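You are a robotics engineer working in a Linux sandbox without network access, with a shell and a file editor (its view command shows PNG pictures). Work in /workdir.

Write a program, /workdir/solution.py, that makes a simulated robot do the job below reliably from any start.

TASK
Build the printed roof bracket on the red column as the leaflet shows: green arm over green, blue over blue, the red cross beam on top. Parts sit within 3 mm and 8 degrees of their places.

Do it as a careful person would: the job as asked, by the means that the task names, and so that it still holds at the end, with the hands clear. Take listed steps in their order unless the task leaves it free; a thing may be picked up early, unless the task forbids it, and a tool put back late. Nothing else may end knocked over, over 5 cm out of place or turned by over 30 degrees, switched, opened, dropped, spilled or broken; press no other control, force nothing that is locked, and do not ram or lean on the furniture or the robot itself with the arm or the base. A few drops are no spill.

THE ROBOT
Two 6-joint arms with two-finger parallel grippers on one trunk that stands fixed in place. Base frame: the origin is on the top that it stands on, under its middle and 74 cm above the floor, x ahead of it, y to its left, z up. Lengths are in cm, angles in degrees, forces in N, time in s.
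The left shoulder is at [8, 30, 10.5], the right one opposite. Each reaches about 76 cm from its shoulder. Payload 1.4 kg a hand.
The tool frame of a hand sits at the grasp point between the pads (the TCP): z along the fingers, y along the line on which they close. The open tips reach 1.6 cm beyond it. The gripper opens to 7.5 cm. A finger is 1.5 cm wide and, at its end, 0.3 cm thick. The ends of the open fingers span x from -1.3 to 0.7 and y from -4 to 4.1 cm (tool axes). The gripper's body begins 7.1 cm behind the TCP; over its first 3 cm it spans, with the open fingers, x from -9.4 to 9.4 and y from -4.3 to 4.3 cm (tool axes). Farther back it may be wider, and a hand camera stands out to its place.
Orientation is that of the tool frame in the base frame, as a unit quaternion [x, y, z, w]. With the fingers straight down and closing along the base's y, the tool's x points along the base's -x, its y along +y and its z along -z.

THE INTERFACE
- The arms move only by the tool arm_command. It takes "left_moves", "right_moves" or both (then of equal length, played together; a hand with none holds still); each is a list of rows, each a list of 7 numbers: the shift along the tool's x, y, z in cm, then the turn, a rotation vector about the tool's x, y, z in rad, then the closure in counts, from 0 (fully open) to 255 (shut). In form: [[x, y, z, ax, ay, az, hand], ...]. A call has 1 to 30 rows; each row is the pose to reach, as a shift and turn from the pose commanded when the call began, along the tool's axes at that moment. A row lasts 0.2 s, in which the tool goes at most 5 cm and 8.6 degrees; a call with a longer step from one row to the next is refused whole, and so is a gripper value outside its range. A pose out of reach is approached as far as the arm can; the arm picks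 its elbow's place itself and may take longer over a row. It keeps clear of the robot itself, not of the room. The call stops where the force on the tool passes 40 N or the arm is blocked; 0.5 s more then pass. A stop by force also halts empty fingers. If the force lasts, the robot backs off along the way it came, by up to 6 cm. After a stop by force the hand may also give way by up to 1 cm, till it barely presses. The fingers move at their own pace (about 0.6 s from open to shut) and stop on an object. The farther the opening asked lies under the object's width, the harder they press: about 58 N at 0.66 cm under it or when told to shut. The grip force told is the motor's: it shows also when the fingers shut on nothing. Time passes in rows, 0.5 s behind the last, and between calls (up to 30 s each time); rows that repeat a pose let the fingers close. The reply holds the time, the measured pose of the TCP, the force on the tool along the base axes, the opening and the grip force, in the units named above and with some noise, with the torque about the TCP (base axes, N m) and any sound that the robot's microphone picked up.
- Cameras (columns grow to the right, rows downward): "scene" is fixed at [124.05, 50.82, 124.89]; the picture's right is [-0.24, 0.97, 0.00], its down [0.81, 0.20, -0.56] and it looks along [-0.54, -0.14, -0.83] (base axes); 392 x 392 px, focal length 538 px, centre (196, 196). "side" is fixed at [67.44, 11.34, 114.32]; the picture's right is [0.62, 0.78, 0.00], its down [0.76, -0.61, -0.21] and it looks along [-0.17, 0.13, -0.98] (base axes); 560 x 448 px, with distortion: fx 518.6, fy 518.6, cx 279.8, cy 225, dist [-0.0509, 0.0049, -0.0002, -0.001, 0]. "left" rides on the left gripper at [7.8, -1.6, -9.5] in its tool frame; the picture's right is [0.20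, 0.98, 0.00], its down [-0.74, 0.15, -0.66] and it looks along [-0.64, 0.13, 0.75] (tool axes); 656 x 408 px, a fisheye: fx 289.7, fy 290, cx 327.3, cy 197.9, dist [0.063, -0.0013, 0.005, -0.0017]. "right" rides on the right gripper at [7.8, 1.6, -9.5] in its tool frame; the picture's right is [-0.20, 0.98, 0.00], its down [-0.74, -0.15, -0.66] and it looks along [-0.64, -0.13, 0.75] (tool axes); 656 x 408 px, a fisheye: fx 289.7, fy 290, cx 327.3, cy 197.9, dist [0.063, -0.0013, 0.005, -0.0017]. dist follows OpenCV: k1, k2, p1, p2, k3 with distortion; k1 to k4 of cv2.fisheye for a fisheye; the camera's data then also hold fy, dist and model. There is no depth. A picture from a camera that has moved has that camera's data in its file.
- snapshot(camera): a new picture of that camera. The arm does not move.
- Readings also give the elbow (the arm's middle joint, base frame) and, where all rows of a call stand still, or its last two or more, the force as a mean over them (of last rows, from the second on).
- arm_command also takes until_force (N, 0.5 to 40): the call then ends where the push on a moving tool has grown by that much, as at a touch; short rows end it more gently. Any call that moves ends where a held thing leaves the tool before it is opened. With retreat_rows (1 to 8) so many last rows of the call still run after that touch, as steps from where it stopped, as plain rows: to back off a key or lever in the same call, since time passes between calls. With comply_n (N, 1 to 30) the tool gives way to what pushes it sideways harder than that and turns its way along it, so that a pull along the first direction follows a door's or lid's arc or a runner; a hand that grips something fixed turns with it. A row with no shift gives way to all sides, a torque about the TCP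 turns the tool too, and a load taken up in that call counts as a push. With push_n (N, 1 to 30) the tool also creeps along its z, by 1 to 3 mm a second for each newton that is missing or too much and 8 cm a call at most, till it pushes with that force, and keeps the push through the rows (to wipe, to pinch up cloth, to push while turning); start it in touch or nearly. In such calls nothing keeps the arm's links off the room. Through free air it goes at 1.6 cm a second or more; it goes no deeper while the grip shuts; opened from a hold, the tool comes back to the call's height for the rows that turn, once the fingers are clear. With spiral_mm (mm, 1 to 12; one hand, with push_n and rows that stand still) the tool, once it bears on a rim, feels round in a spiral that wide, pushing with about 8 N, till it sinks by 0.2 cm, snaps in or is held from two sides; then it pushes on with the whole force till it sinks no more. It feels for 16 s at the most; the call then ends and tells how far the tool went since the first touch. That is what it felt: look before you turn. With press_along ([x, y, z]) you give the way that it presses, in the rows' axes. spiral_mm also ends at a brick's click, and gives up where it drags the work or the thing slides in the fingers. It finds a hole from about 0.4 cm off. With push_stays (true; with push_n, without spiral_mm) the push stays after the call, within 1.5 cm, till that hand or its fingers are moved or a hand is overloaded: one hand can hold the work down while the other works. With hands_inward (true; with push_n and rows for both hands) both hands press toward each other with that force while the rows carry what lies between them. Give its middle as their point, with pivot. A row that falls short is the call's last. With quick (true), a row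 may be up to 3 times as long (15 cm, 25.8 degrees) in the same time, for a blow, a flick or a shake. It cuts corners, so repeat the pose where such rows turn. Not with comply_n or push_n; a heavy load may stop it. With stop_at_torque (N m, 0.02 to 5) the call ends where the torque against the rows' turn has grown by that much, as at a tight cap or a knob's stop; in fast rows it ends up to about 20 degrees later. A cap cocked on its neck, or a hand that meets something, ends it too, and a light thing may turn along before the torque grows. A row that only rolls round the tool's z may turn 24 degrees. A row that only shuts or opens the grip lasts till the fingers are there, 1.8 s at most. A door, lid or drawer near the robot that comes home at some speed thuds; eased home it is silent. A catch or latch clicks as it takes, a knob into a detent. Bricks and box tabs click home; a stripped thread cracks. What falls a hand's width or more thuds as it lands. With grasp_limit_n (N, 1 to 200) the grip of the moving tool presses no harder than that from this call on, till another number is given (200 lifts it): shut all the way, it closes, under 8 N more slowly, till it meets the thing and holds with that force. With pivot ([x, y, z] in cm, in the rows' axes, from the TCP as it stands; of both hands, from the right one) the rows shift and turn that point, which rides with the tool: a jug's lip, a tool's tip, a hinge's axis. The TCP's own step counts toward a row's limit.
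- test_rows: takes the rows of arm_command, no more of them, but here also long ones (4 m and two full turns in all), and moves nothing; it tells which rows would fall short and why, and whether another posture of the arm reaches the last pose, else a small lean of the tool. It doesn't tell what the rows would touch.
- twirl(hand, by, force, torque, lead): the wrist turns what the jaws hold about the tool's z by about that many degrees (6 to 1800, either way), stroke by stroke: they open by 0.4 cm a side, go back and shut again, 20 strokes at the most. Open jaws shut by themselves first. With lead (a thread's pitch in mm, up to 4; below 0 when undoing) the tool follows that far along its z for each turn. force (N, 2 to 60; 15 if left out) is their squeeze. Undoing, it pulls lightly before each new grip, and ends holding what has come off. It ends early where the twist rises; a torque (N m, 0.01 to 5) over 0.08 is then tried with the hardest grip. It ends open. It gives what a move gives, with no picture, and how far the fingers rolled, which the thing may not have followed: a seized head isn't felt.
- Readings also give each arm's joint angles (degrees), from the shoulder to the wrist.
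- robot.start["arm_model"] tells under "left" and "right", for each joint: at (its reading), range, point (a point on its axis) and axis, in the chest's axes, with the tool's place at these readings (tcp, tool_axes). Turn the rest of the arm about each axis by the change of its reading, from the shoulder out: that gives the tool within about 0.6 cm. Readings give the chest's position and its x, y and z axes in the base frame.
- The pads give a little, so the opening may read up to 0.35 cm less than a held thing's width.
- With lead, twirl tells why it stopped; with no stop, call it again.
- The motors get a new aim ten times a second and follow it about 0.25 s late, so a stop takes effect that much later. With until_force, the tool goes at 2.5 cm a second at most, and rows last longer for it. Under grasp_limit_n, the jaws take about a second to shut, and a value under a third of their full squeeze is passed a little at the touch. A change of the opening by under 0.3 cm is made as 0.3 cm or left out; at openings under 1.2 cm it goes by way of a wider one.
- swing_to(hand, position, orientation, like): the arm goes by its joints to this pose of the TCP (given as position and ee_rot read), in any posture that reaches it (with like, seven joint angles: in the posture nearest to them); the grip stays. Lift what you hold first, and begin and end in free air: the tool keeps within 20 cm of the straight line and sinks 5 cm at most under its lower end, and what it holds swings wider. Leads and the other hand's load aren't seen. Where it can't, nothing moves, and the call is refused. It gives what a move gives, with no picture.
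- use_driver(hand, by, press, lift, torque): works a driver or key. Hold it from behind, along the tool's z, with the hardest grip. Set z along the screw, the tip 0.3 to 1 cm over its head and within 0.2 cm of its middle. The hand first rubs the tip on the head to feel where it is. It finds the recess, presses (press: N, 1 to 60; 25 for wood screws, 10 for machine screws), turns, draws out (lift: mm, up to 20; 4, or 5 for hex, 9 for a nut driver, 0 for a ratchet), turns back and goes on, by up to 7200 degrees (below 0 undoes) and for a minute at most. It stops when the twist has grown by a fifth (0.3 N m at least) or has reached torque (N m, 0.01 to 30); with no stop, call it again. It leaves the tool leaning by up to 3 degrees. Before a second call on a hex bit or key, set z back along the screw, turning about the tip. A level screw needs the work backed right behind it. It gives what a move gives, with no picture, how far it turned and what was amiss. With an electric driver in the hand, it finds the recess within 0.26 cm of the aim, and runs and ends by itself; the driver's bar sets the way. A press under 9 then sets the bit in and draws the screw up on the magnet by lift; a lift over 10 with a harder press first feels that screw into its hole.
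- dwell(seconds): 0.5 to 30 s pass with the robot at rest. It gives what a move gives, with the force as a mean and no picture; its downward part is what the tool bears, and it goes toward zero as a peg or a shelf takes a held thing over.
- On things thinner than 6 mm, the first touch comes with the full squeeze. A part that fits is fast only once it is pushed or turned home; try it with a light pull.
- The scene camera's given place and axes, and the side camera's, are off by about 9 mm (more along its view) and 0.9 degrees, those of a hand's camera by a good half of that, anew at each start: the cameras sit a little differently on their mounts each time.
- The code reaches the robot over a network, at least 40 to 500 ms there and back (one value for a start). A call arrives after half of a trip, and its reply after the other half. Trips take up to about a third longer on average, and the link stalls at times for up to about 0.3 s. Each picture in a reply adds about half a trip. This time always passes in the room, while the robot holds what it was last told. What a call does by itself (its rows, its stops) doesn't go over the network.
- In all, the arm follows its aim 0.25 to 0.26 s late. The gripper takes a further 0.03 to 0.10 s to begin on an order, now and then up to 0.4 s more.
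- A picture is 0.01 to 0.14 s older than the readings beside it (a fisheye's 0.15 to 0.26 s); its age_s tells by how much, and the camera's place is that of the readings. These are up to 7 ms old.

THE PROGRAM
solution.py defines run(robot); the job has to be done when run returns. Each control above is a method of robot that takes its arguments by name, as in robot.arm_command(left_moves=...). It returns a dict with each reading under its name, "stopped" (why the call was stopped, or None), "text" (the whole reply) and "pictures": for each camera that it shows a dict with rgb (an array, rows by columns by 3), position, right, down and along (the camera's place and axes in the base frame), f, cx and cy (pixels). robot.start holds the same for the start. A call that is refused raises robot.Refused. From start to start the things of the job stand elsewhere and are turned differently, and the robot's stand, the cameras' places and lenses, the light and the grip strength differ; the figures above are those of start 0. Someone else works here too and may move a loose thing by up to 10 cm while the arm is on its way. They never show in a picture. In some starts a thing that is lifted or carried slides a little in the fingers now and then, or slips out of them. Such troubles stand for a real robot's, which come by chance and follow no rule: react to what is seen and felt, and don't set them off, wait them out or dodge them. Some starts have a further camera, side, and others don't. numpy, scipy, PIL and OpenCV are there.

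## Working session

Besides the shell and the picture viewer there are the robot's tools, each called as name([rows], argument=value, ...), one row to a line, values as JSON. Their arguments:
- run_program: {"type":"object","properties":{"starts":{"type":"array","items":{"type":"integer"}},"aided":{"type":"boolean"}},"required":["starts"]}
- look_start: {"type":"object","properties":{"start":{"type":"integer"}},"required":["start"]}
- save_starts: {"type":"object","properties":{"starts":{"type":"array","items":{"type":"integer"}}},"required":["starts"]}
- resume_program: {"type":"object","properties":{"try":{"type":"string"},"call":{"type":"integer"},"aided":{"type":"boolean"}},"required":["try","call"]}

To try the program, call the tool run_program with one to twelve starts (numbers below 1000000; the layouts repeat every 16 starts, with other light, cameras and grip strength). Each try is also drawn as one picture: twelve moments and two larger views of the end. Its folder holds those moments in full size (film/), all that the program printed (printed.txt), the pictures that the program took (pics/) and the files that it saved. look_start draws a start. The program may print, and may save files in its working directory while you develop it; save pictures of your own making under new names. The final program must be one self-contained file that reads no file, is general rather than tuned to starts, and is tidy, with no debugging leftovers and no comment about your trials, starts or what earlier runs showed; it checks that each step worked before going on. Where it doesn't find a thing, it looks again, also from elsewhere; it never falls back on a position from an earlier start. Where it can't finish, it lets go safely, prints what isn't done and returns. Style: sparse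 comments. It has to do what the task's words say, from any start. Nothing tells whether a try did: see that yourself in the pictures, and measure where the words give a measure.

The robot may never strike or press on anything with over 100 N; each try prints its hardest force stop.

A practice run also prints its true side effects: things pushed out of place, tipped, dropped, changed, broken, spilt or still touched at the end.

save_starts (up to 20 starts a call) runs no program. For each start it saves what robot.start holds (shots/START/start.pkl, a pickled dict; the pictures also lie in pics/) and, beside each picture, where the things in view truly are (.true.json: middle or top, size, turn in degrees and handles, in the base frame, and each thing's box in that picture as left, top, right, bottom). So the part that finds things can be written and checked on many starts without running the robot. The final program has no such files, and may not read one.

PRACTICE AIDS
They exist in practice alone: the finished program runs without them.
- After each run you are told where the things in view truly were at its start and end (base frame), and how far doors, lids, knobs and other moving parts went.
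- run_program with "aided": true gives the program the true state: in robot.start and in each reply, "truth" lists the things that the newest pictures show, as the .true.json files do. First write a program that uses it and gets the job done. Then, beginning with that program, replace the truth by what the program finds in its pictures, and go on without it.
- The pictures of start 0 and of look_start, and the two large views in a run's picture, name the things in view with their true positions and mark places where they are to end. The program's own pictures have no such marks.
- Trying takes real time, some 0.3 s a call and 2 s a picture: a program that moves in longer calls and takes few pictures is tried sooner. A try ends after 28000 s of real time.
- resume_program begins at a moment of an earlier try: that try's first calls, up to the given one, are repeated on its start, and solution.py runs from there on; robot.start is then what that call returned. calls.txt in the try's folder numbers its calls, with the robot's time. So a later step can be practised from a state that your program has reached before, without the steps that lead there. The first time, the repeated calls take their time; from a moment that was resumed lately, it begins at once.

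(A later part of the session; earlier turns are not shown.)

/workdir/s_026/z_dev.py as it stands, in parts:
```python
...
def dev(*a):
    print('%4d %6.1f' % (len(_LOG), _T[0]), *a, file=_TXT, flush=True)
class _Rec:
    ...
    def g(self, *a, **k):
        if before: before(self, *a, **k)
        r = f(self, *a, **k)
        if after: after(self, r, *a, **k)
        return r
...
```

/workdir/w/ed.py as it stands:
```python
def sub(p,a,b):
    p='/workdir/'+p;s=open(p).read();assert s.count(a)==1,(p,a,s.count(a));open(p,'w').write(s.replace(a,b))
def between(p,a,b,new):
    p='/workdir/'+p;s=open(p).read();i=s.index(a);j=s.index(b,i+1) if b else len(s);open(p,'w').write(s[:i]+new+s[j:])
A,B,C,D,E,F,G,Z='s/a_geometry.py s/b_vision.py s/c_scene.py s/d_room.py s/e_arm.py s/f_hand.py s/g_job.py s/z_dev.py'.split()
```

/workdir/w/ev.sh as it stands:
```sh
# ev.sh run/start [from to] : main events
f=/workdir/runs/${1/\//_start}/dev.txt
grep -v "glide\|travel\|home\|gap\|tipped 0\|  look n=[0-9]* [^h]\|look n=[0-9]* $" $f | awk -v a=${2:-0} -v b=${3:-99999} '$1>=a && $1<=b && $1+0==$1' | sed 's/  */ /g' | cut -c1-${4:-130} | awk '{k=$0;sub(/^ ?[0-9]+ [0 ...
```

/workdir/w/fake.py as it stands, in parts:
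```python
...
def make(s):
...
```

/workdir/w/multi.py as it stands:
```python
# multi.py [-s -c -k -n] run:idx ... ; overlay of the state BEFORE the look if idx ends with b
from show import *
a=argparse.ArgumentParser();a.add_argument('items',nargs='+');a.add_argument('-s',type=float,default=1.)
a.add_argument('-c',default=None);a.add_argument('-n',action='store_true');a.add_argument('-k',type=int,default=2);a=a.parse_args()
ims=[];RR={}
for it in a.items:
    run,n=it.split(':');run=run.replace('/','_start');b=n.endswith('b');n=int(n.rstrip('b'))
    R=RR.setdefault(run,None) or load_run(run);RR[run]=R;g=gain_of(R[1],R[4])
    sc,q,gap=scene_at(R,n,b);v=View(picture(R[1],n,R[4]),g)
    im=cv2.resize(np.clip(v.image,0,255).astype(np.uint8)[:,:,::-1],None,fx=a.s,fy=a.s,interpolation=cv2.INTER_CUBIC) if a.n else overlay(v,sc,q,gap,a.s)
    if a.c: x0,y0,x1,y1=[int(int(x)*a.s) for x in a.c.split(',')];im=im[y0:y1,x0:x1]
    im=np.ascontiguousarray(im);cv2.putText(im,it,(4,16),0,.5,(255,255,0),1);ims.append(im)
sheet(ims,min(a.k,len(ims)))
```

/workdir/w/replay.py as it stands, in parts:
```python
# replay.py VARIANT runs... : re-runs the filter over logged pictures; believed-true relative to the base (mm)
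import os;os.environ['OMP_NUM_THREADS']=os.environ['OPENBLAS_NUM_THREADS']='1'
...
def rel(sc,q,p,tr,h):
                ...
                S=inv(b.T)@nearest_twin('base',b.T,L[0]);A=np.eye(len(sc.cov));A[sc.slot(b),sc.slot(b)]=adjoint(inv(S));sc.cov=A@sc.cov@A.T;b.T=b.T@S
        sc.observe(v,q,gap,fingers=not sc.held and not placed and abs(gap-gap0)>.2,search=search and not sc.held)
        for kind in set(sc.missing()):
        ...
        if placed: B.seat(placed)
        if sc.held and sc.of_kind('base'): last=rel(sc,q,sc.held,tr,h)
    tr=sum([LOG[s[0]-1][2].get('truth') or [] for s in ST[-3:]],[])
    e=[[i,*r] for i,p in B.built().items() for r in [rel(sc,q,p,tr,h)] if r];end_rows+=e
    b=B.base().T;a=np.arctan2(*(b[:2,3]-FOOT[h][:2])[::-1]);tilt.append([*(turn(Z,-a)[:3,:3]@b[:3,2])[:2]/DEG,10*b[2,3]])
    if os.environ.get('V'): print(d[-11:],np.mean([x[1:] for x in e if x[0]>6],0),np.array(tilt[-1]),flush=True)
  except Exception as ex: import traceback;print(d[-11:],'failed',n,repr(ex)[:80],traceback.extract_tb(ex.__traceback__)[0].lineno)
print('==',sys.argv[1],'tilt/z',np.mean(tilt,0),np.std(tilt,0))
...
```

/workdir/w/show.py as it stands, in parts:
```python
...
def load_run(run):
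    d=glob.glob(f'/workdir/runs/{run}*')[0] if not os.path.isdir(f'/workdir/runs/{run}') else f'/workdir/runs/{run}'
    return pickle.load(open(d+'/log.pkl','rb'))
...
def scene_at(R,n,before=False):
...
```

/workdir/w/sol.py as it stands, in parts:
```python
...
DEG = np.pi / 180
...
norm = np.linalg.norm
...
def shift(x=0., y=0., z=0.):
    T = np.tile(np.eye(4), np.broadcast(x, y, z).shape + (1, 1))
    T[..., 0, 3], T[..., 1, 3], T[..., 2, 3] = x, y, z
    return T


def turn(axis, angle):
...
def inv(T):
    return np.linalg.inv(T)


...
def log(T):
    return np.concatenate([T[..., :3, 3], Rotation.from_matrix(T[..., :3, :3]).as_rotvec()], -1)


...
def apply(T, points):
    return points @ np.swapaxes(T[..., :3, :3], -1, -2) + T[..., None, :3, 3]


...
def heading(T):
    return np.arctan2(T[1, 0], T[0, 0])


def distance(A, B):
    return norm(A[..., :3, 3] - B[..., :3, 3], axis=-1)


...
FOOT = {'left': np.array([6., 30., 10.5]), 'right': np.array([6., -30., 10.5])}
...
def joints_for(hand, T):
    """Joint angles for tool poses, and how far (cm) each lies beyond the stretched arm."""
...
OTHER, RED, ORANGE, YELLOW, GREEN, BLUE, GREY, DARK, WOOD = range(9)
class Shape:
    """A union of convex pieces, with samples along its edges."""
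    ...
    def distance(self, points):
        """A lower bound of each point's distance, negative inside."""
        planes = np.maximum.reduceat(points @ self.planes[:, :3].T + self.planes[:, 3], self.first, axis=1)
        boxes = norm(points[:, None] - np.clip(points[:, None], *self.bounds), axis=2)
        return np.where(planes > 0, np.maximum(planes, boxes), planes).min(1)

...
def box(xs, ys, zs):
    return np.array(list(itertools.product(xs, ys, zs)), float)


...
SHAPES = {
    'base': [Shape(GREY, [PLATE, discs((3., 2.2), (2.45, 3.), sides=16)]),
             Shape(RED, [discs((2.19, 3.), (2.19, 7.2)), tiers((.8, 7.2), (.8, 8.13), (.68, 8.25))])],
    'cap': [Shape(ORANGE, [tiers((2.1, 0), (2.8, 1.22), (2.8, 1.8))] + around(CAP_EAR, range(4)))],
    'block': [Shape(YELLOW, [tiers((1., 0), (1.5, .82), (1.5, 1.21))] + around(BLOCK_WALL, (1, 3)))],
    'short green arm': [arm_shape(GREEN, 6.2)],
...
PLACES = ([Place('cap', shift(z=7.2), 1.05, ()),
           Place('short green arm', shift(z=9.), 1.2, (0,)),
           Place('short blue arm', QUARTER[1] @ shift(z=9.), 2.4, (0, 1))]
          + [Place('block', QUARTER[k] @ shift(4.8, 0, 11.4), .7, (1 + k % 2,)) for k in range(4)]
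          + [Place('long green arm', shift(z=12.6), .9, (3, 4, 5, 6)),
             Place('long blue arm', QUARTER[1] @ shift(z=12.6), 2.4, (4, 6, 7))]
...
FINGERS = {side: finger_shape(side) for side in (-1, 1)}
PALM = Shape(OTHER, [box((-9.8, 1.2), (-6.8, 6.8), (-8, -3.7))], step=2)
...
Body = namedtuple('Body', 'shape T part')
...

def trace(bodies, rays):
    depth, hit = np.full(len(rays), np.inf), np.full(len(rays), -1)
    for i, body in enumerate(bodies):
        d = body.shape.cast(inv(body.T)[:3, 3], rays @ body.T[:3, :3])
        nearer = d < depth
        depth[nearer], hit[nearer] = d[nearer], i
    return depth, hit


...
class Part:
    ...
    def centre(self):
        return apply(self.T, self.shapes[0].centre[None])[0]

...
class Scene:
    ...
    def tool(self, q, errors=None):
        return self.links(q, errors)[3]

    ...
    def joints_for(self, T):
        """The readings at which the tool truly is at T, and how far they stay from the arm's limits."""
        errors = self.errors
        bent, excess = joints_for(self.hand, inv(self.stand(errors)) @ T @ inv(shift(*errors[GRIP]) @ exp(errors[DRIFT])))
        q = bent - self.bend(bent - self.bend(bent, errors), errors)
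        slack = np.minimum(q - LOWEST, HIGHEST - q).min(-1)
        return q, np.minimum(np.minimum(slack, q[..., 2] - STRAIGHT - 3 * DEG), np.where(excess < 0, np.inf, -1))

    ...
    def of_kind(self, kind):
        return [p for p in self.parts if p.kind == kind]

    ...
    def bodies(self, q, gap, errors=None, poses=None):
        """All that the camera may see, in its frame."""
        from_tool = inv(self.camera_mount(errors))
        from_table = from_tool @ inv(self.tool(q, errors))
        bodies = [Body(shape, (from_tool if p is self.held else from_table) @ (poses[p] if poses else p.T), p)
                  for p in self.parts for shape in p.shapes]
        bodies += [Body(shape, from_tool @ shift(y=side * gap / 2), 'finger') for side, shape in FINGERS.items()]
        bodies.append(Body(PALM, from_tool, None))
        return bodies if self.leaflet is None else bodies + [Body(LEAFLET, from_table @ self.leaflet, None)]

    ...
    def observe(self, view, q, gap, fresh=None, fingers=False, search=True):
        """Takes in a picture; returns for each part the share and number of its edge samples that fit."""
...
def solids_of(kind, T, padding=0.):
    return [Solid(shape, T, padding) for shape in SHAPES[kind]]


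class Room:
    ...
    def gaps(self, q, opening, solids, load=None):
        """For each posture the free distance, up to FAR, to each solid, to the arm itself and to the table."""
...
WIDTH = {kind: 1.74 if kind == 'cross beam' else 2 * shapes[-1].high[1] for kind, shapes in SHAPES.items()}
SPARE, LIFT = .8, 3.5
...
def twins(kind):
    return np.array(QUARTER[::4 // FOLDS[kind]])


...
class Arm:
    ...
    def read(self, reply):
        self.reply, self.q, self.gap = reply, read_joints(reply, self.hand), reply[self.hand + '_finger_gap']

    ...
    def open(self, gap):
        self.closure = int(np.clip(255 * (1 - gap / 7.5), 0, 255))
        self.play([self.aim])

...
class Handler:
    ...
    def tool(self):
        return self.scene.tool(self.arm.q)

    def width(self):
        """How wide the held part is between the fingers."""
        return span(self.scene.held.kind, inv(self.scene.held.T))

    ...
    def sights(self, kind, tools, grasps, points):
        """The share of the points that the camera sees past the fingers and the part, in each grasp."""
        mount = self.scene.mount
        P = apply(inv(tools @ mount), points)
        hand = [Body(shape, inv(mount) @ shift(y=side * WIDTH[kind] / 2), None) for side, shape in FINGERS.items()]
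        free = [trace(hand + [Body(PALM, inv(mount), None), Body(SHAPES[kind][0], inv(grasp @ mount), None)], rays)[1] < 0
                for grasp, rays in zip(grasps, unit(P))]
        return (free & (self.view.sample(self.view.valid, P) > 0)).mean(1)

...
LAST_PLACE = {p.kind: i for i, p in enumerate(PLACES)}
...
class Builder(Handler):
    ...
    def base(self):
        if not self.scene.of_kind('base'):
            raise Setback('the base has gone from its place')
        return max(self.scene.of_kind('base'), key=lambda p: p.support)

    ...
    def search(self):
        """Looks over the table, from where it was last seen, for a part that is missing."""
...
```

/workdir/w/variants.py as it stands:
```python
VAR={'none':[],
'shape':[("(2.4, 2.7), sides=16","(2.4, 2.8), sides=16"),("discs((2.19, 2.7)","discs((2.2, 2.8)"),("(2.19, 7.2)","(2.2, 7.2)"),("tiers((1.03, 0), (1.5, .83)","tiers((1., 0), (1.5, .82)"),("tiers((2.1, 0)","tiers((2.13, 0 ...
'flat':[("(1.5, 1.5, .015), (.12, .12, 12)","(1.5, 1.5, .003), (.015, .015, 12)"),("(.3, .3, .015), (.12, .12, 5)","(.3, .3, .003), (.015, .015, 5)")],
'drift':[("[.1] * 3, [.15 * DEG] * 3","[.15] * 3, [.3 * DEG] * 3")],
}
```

View /workdir/w/a.png

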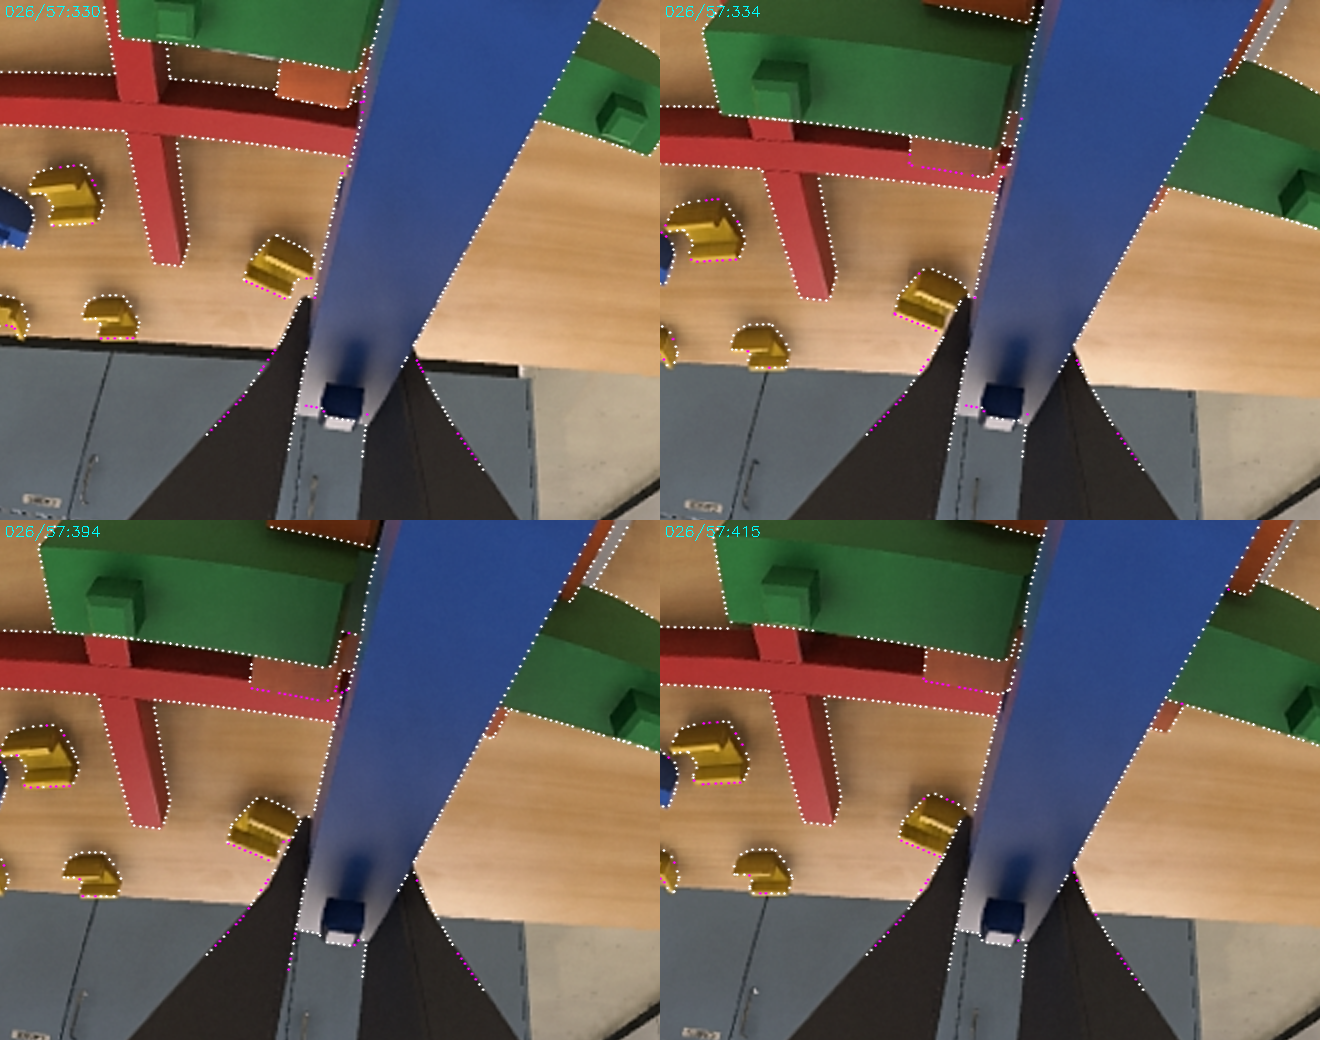

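```bash
cd /workdir/w && cat variants.py | head -20; grep -n PALM ../s/*.py
cat >> variants.py <<'EOF'
VAR['knuckle']=[("PALM = Shape(OTHER, [box((-9.8, 1.2), (-6.8, 6.8), (-8, -3.7))], step=2)",
"PALM = Shape(OTHER, [box((-9.8, 1.2), (-6.8, 6.8), (-8, -6.6))], step=2)\nKNUCKLES = {side: Shape(OTHER, [box((-9.8, 1.2), (0, 5 * side), (-8, -3.7))], step=2) for side in (-1, 1)}"),
("        bodies.append(Body(PALM, from_tool, None))","        bodies += [Body(shape, from_tool @ shift(y=side * gap / 2), None) for side, shape in KNUCKLES.items()]\n        bodies.append(Body(PALM, from_tool, None))")]
EOF
python - <<'EOF'
s=open('replay.py').read()
s=s.replace("        if sc.held and sc.of_kind('base'): last=rel(sc,q,sc.held,tr,h)\n","""        if sc.held and sc.of_kind('base'):
            last=rel(sc,q,sc.held,tr,h);p=sc.held;T=sc.tool(q)@p.T;i=LAST_PLACE[p.kind]
            if os.environ.get('I') and last and 'arm' in p.kind and distance(T,B.base().T@PLACES[i].pose)<PLACES[i].depth+.9:
                Bt=B.base().T;a=np.arctan2(*(Bt[:2,3]-FOOT[h][:2])[::-1]);e=turn(Z,a-heading(sc.tool(q)))[:3,:3]@last[:3]
                print('I',d[-11:].replace('_start','/'),n,''.join(w[0] for w in p.kind.split()[:2]).upper(),'%.1f'%(np.sign(apply(p.T,p.shapes[0].centre[None])[0,0])*abs(inv(p.T)[0,3])),'%.2f %d'%seen[p],'%.1f %.1f %.1f %.1f'%(*e,last[3]),flush=True)
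""").replace("        sc.observe(v,q,gap,fingers=not sc.held and not placed","        seen=sc.observe(v,q,gap,fingers=not sc.held and not placed")
open('replay.py','w').write(s)
EOF
(I=1 timeout 3000 python replay.py none 025 026 > r_1.txt 2>&1 &  I=1 timeout 3000 python replay.py knuckle 025 026 > r_2.txt 2>&1; wait)
```

```text
VAR={'none':[],
'shape':[("(2.4, 2.7), sides=16","(2.4, 2.8), sides=16"),("discs((2.19, 2.7)","discs((2.2, 2.8)"),("(2.19, 7.2)","(2.2, 7.2)"),("tiers((1.03, 0), (1.5, .83)","tiers((1., 0), (1.5, .82)"),("tiers((2.1, 0)","tiers((2.13, 0)")],
'flat':[("(1.5, 1.5, .015), (.12, .12, 12)","(1.5, 1.5, .003), (.015, .015, 12)"),("(.3, .3, .015), (.12, .12, 5)","(.3, .3, .003), (.015, .015, 5)")],
'drift':[("[.1] * 3, [.15 * DEG] * 3","[.15] * 3, [.3 * DEG] * 3")],
}
../s/a_geometry.py:298:PALM = Shape(OTHER, [box((-9.8, 1.2), (-6.8, 6.8), (-8, -3.7))], step=2)
../s/c_scene.py:182:        bodies.append(Body(PALM, from_tool, None))
../s/f_hand.py:96:        free = [trace(hand + [Body(PALM, inv(mount), None), Body(SHAPES[kind][0], inv(grasp @ mount), None)], rays)[1] < 0
Still running in the background as job /tmp/bash_jobs.1000/fd6b1b168432 (pid 6877).
```

```bash
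cd /workdir/w && grep -v "^I" r_1.txt; grep -v "^I" r_2.txt; cat > cmpi.py <<'EOF'
import sys,numpy as np
np.set_printoptions(precision=2,suppress=True)
D=[{tuple(l.split()[1:4]):np.array(l.split()[4:],float) for l in open(f) if l.startswith('I')} for f in sys.argv[1:]]
keys=[k for k in D[0] if all(k in d for d in D) and not (k[0]=='026/59' and int(k[1])>450)]
for kind in ('SG','SB','LG','LB'):
  for sg in (-1,1):
    ks=[k for k in keys if k[2]==kind and D[0][k][0]*sg>0]
    if ks: print(kind,sg,len(ks),*['| share %.2f n %.0f mean %s rms %s'%(*np.mean([d[k][1:3] for k in ks],0),np.mean([d[k][3:6] for k in ks],0),np.sqrt(np.mean([d[k][3:]**2 for k in ks],0))) for d in D])
for k in keys:
    if max(np.linalg.norm(d[k][3:6]) for d in D)>2.4: print(*k,*[d[k] for d in D])
EOF
python cmpi.py r_1.txt r_2.txt
```

```text
025_start56 failed 69 KeyError('base') 78
026_start63 failed 768 FileNotFoundError(2, 'No such file or directory') 35
== none tilt/z [-0.04  0.09  0.16] [0.06 0.06 0.06]
held short [0.  0.2 0.2]±[0.6 0.4 0.7] | long [0.1 0.2 0.2]±[0.8 0.7 1.1] | up [-0.2  0.   0.6]±[0.7 0.6 0.5] | X [0.2 0.1 0.5]±[0.9 0.3 0.4]
end short [-0.1  0.2 -0.1]±[0.6 0.4 0.4] | long [-0.1  0.1  1. ]±[0.5 0.4 0.4] | up [0.1 0.1 1. ]±[0.7 0.6 0.4] | X [0.1 0.2 0.7]±[0.4 0.3 0.3]
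025_start56 failed 69 KeyError('base') 78
026_start63 failed 768 FileNotFoundError(2, 'No such file or directory') 35
== knuckle tilt/z [-0.04  0.08  0.14] [0.06 0.06 0.07]
held short [0.1 0.3 0.3]±[0.6 0.4 0.4] | long [0.2 0.2 0.5]±[0.8 0.6 0.8] | up [-0.2 -0.   0.6]±[0.7 0.6 0.5] | X [0.2 0.1 0.5]±[0.9 0.3 0.4]
end short [-0.1  0.2 -0.1]±[0.6 0.4 0.4] | long [-0.1  0.1  1. ]±[0.5 0.4 0.4] | up [0.1 0.  1. ]±[0.7 0.6 0.4] | X [0.1 0.2 0.6]±[0.4 0.3 0.3]
SG -1 16 | share 0.96 n 22 mean [-0.12 -0.17  0.08] rms [0.63 0.49 0.85 0.56] | share 0.97 n 39 mean [-0.38 -0.16  0.19] rms [0.76 0.48 0.43 0.49]
SG 1 3 | share 1.00 n 118 mean [ 0.13 -0.5   0.57] rms [0.65 0.54 0.68 0.28] | share 1.00 n 118 mean [ 0.1 -0.5  0.6] rms [0.68 0.54 0.73 0.28]
SB -1 15 | share 0.97 n 23 mean [ 0.15 -0.26  0.13] rms [0.6  0.47 0.48 0.32] | share 0.98 n 38 mean [ 0.15 -0.31  0.38] rms [0.56 0.48 0.49 0.36]
SB 1 11 | share 0.95 n 112 mean [ 0.59 -0.43  0.12] rms [1.29 0.49 0.56 0.66] | share 0.95 n 111 mean [ 0.62 -0.39  0.16] rms [1.28 0.47 0.56 0.66]
LG -1 11 | share 0.97 n 102 mean [-0.53 -0.11  0.33] rms [1.79 0.6  0.49 0.42] | share 0.97 n 113 mean [-0.35 -0.12  0.41] rms [1.48 0.6  0.51 0.37]
LG 1 7 | share 0.99 n 89 mean [ 0.46 -0.01  0.37] rms [0.78 0.18 0.62 0.41] | share 0.99 n 100 mean [0.43 0.01 0.37] rms [0.74 0.16 0.59 0.39]
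LB -1 18 | share 0.94 n 24 mean [-0.56 -0.21  0.19] rms [1.74 0.59 2.16 0.35] | share 0.93 n 36 mean [-0.34 -0.27  0.36] rms [0.75 0.54 0.69 0.4 ]
LB 1 5 | share 0.94 n 114 mean [0.02 0.18 2.18] rms [0.42 0.52 3.25 0.7 ] | share 0.95 n 112 mean [-0.02  0.18  2.12] rms [0.43 0.58 3.19 0.73]
025/44 452 LG [-2.6   0.88 81.   -5.    0.1   0.    0.  ] [-2.6   0.89 90.   -4.6  -0.1  -0.1  -0.  ]
025/44 490 LB [  9.     0.98 103.     0.4    0.9    5.6    1.2 ] [  9.     0.99 102.     0.2    1.     5.5    1.3 ]
025/44 510 LB [  9.1   1.  115.   -0.2   0.4   4.6   0.7] [  9.1   1.  111.   -0.3   0.5   4.5   0.7]
025/48 552 LB [-9.7   0.77 31.    0.3  -0.8   3.1  -0.2 ] [-9.8   0.47 47.   -1.3  -0.5   1.    1.  ]
026/57 334 SB [  4.5    0.94 111.     2.5   -0.6   -0.8    1.  ] [  4.5    0.94 110.     2.4   -0.6   -0.8    1.  ]
026/57 355 SB [  4.5    0.93 108.     3.2   -0.7   -0.8    1.2 ] [  4.5    0.92 107.     3.2   -0.6   -0.7    1.2 ]
026/59 348 LB [-9.8  1.  16.  -4.3  0.1 -2.9  0.2] [-9.5  1.  42.  -1.3 -0.2 -0.1 -0.1]
026/59 364 LB [-9.8  1.  17.  -4.2  0.2 -2.2  0.3] [-9.5   0.98 42.   -1.3  -0.2   0.6   0.  ]
026/59 439 LB [-9.9   0.71 21.   -3.7   0.    7.5  -0.3 ] [-9.6   0.98 42.   -0.   -0.3   2.   -0.5 ]
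026/64 398 LG [ -2.     0.96 104.    -2.8   -0.5   -0.3    0.3 ] [ -1.8    0.97 116.    -0.9   -0.1    0.7    0.2 ]
```

```bash
cd /workdir/w && python - <<'EOF'
from ed import *
sub(A,"PALM = Shape(OTHER, [box((-9.8, 1.2), (-6.8, 6.8), (-8, -3.7))], step=2)",
"KNUCKLES = {side: Shape(OTHER, [box((-9.8, 1.2), (0, 5 * side), (-8, -3.7))], step=2) for side in (-1, 1)}\nPALM = Shape(OTHER, [box((-9.8, 1.2), (-6.8, 6.8), (-8, -6.6))], step=2)")
sub(C,"""        bodies += [Body(shape, from_tool @ shift(y=side * gap / 2), 'finger') for side, shape in FINGERS.items()]
        bodies.append(Body(PALM, from_tool, None))
""","""        bodies += hand_bodies(from_tool, gap)
""")
sub(B,"def trace(bodies, rays):","""def hand_bodies(T, gap):
    return [Body(shapes[side], T @ shift(y=side * gap / 2), name) for side in (-1, 1)
            for shapes, name in ((FINGERS, 'finger'), (KNUCKLES, None))] + [Body(PALM, T, None)]


def trace(bodies, rays):""")
sub(F,"""        hand = [Body(shape, inv(mount) @ shift(y=side * WIDTH[kind] / 2), None) for side, shape in FINGERS.items()]
        free = [trace(hand + [Body(PALM, inv(mount), None), Body(SHAPES[kind][0], inv(grasp @ mount), None)], rays)[1] < 0
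""","""        hand = hand_bodies(inv(mount), WIDTH[kind])
        free = [trace(hand + [Body(SHAPES[kind][0], inv(grasp @ mount), None)], rays)[1] < 0
""")
EOF
python multi.py -s 1.5 -c 170,0,470,340 -k 3 025/48:552 025/44:452 025/44:490 026/64:398 026/64:430 026/62:455
```

```text
(no output)
```

View /workdir/w/a.png

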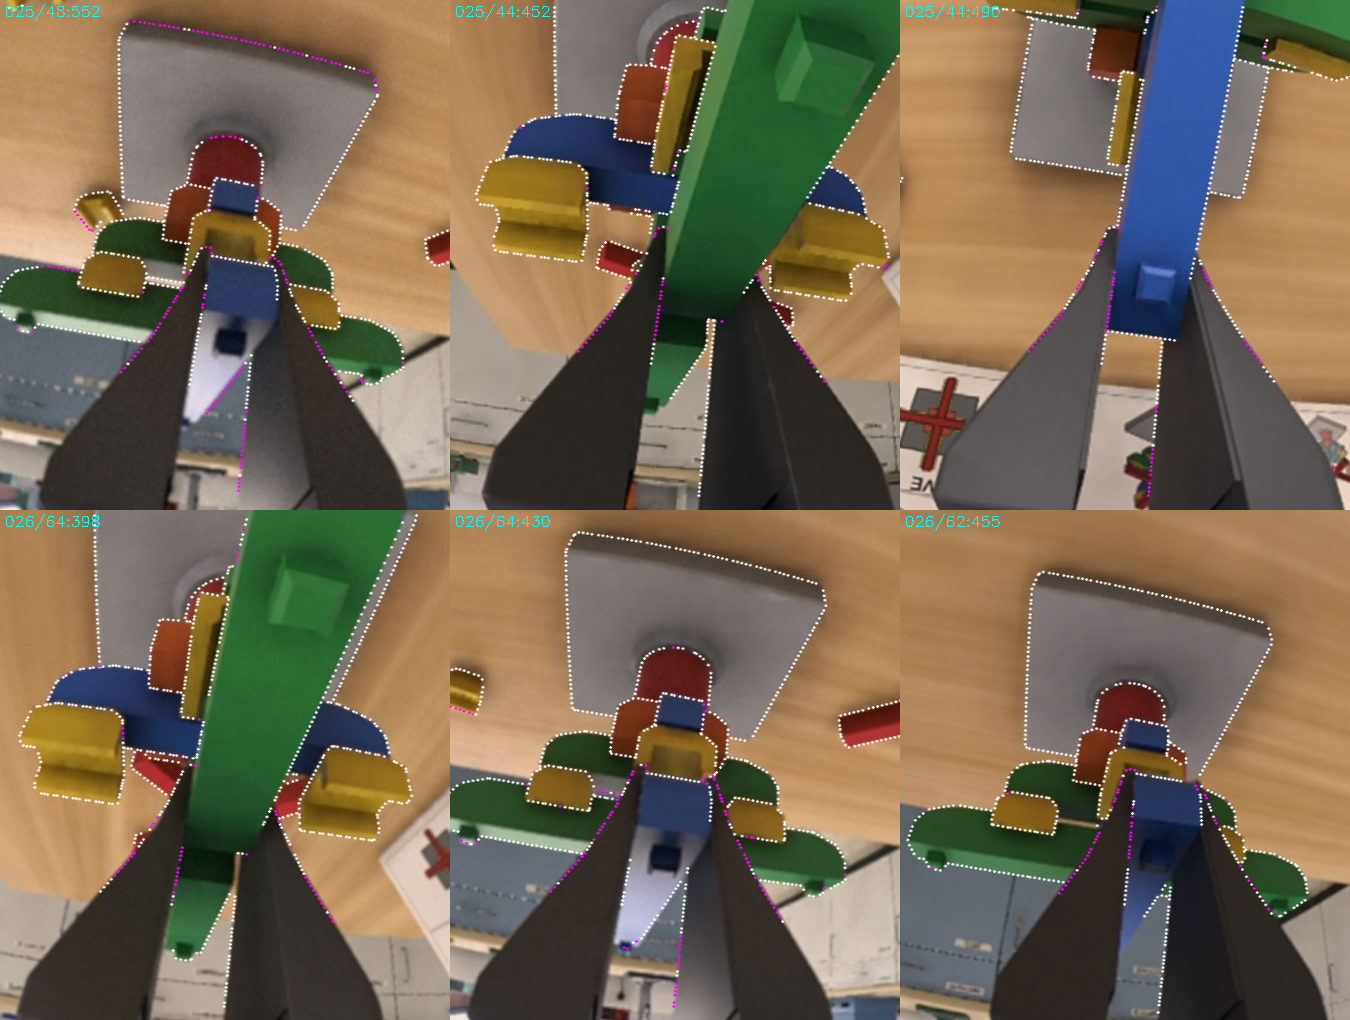

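```bash
cd /workdir/w && cat > lag.py <<'EOF'
import glob,re,numpy as np
rows=[]
for f in sorted(glob.glob('/workdir/runs/02[3-6]*/dev.txt')):
    k=None
    for l in open(f):
        if 'PUT' in l: k=0
        elif 'PICK' in l or 'SETBACK' in l: k=None
        m=re.search(r'glide \[([^\]]*)\]',l)
        if m and k is not None:
            if k<3: rows.append((k,float(m[1].split()[2]),f.split('/')[-2],l.split()[0]))
            k+=1
for k in range(3):
    v=np.array([r[1] for r in rows if r[0]==k]);print(k,len(v),np.percentile(v,[0,1,50,95,99,99.7,100]))
print([r for r in rows if r[1]>3])
EOF
python lag.py; bash ev.sh 026/59 1228 1300 150 | head; python multi.py -k 2 026/59:479 026/59:1250
```

```text
0 765 [-10.4     -7.844   -2.       1.8      3.036    4.4036  18.    ]
1 765 [-6.     -3.172   0.      1.6     2.636   5.4116 20.5   ]
2 765 [-4.5    -2.736   0.1     1.98    3.436   8.4612 22.8   ]
[(0, 7.4, '023_start40', '70'), (1, 10.8, '023_start40', '71'), (2, 12.8, '023_start40', '72'), (0, 18.0, '023_start40', '108'), (1, 20.5, '023_start40', '109'), (2, 22.8, '023_start40', '110'), (0, 3.1, '024_start41', '148'), (2, 3.9, '024_start41', '307'), (0, 3.1, '024_start51', '72'), (0, 3.2, '024_start51', '116'), (2, 3.9, '025_start44', '118'), (2, 5.7, '025_start52', '139'), (2, 3.8, '025_start52', '409'), (0, 3.2, '025_start54', '94'), (2, 3.4, '025_start55', '279'), (2, 3.5, '025_start55', '617'), (2, 3.1, '025_start56', '243'), (2, 3.1, '026_start57', '54'), (1, 3.5, '026_start60', '226'), (0, 3.2, '026_start61', '132'), (0, 4.9, '026_start63', '503'), (1, 6.2, '026_start63', '504'), (2, 9.6, '026_start63', '505')]
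1230 2423.1 AUDIT 8[-0.8 0.5 -0.1 -0.1 0.2 -0.1]
1230 2423.1 PICK long blue arm [ 36.18 -30.7 12.6 ] grasp [-8.36 0. 2.04] lean 23 [ -8. 13. 84. 63. -11. -27.]
1243 2448.9 PUT [ 36.28 -30.73 12.13] tilt 0
1246 2450.9 look n=16 held 0.98/118 [-4.0 -1.2 3.9 3.1 -0.1 -0.9] B:0.65/26
1250 2458.6 look n=16 held 0.99/111 [-4.3 -1.3 4.2 3.0 -0.1 -0.8] B:0.64/28
1264 2479.4 tipped -0.02
1266 2488.8 WIGGLE long blue arm [2.1 -0.9 2.7 0.0 0.0 0.0]
1266 2488.8 SETBACK the long blue arm does not go in
1267 2491.2 PUT [ 36.17 -30.72 12.13] tilt 0
1267 2491.2 SETBACK the long blue arm cannot be put there as it is held
```

View /workdir/w/a.png

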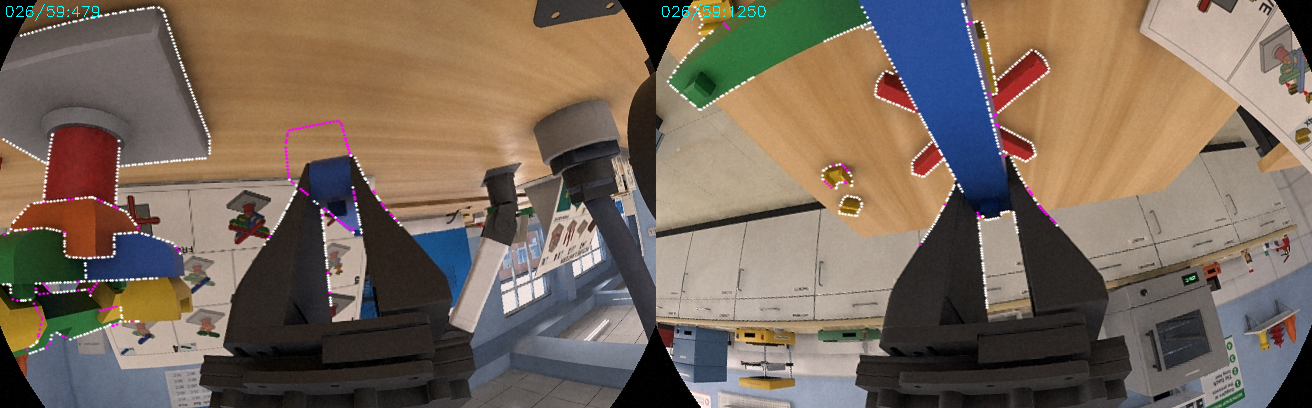

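```bash
cd /workdir/w && cat > u15.py <<'EOF'
from fake import *
from show import load_run,scene_at
R=load_run('026_start59');sc,q,gap=scene_at(R,1250);b=make(11);sc.table=b.scene.table;b.scene=b.room.scene=sc;b.arm.q=q
p=sc.held;g=inv(p.T);print(log(p.T),g[:3,3],b.width())
T=shift(30,-12)@turn(Z,.6)
for tw in twins(p.kind):
    qq,sl=sc.joints_for(shift(z=np.linspace(0,LIFT,4))@T@tw@g);print(sl/DEG,b.room.gaps(qq,b.width()+SPARE,solids_of(p.kind,T)))
EOF
python u15.py
```

```text
[ 8.08 -0.19 -0.85 -3.03  0.01  0.61] [-7.79 -0.12  2.33] 1.8000000000000025
[-58.79 -58.82 -58.85 -58.89] [[0.13 3.   0.61]
 [0.13 3.   1.78]
 [0.6  3.   2.94]
 [1.3  3.   3.  ]]
[55.25 52.7  50.15 47.6 ] [[0.13 3.   0.61]
 [0.13 3.   1.78]
 [0.6  3.   2.94]
 [1.3  3.   3.  ]]
```

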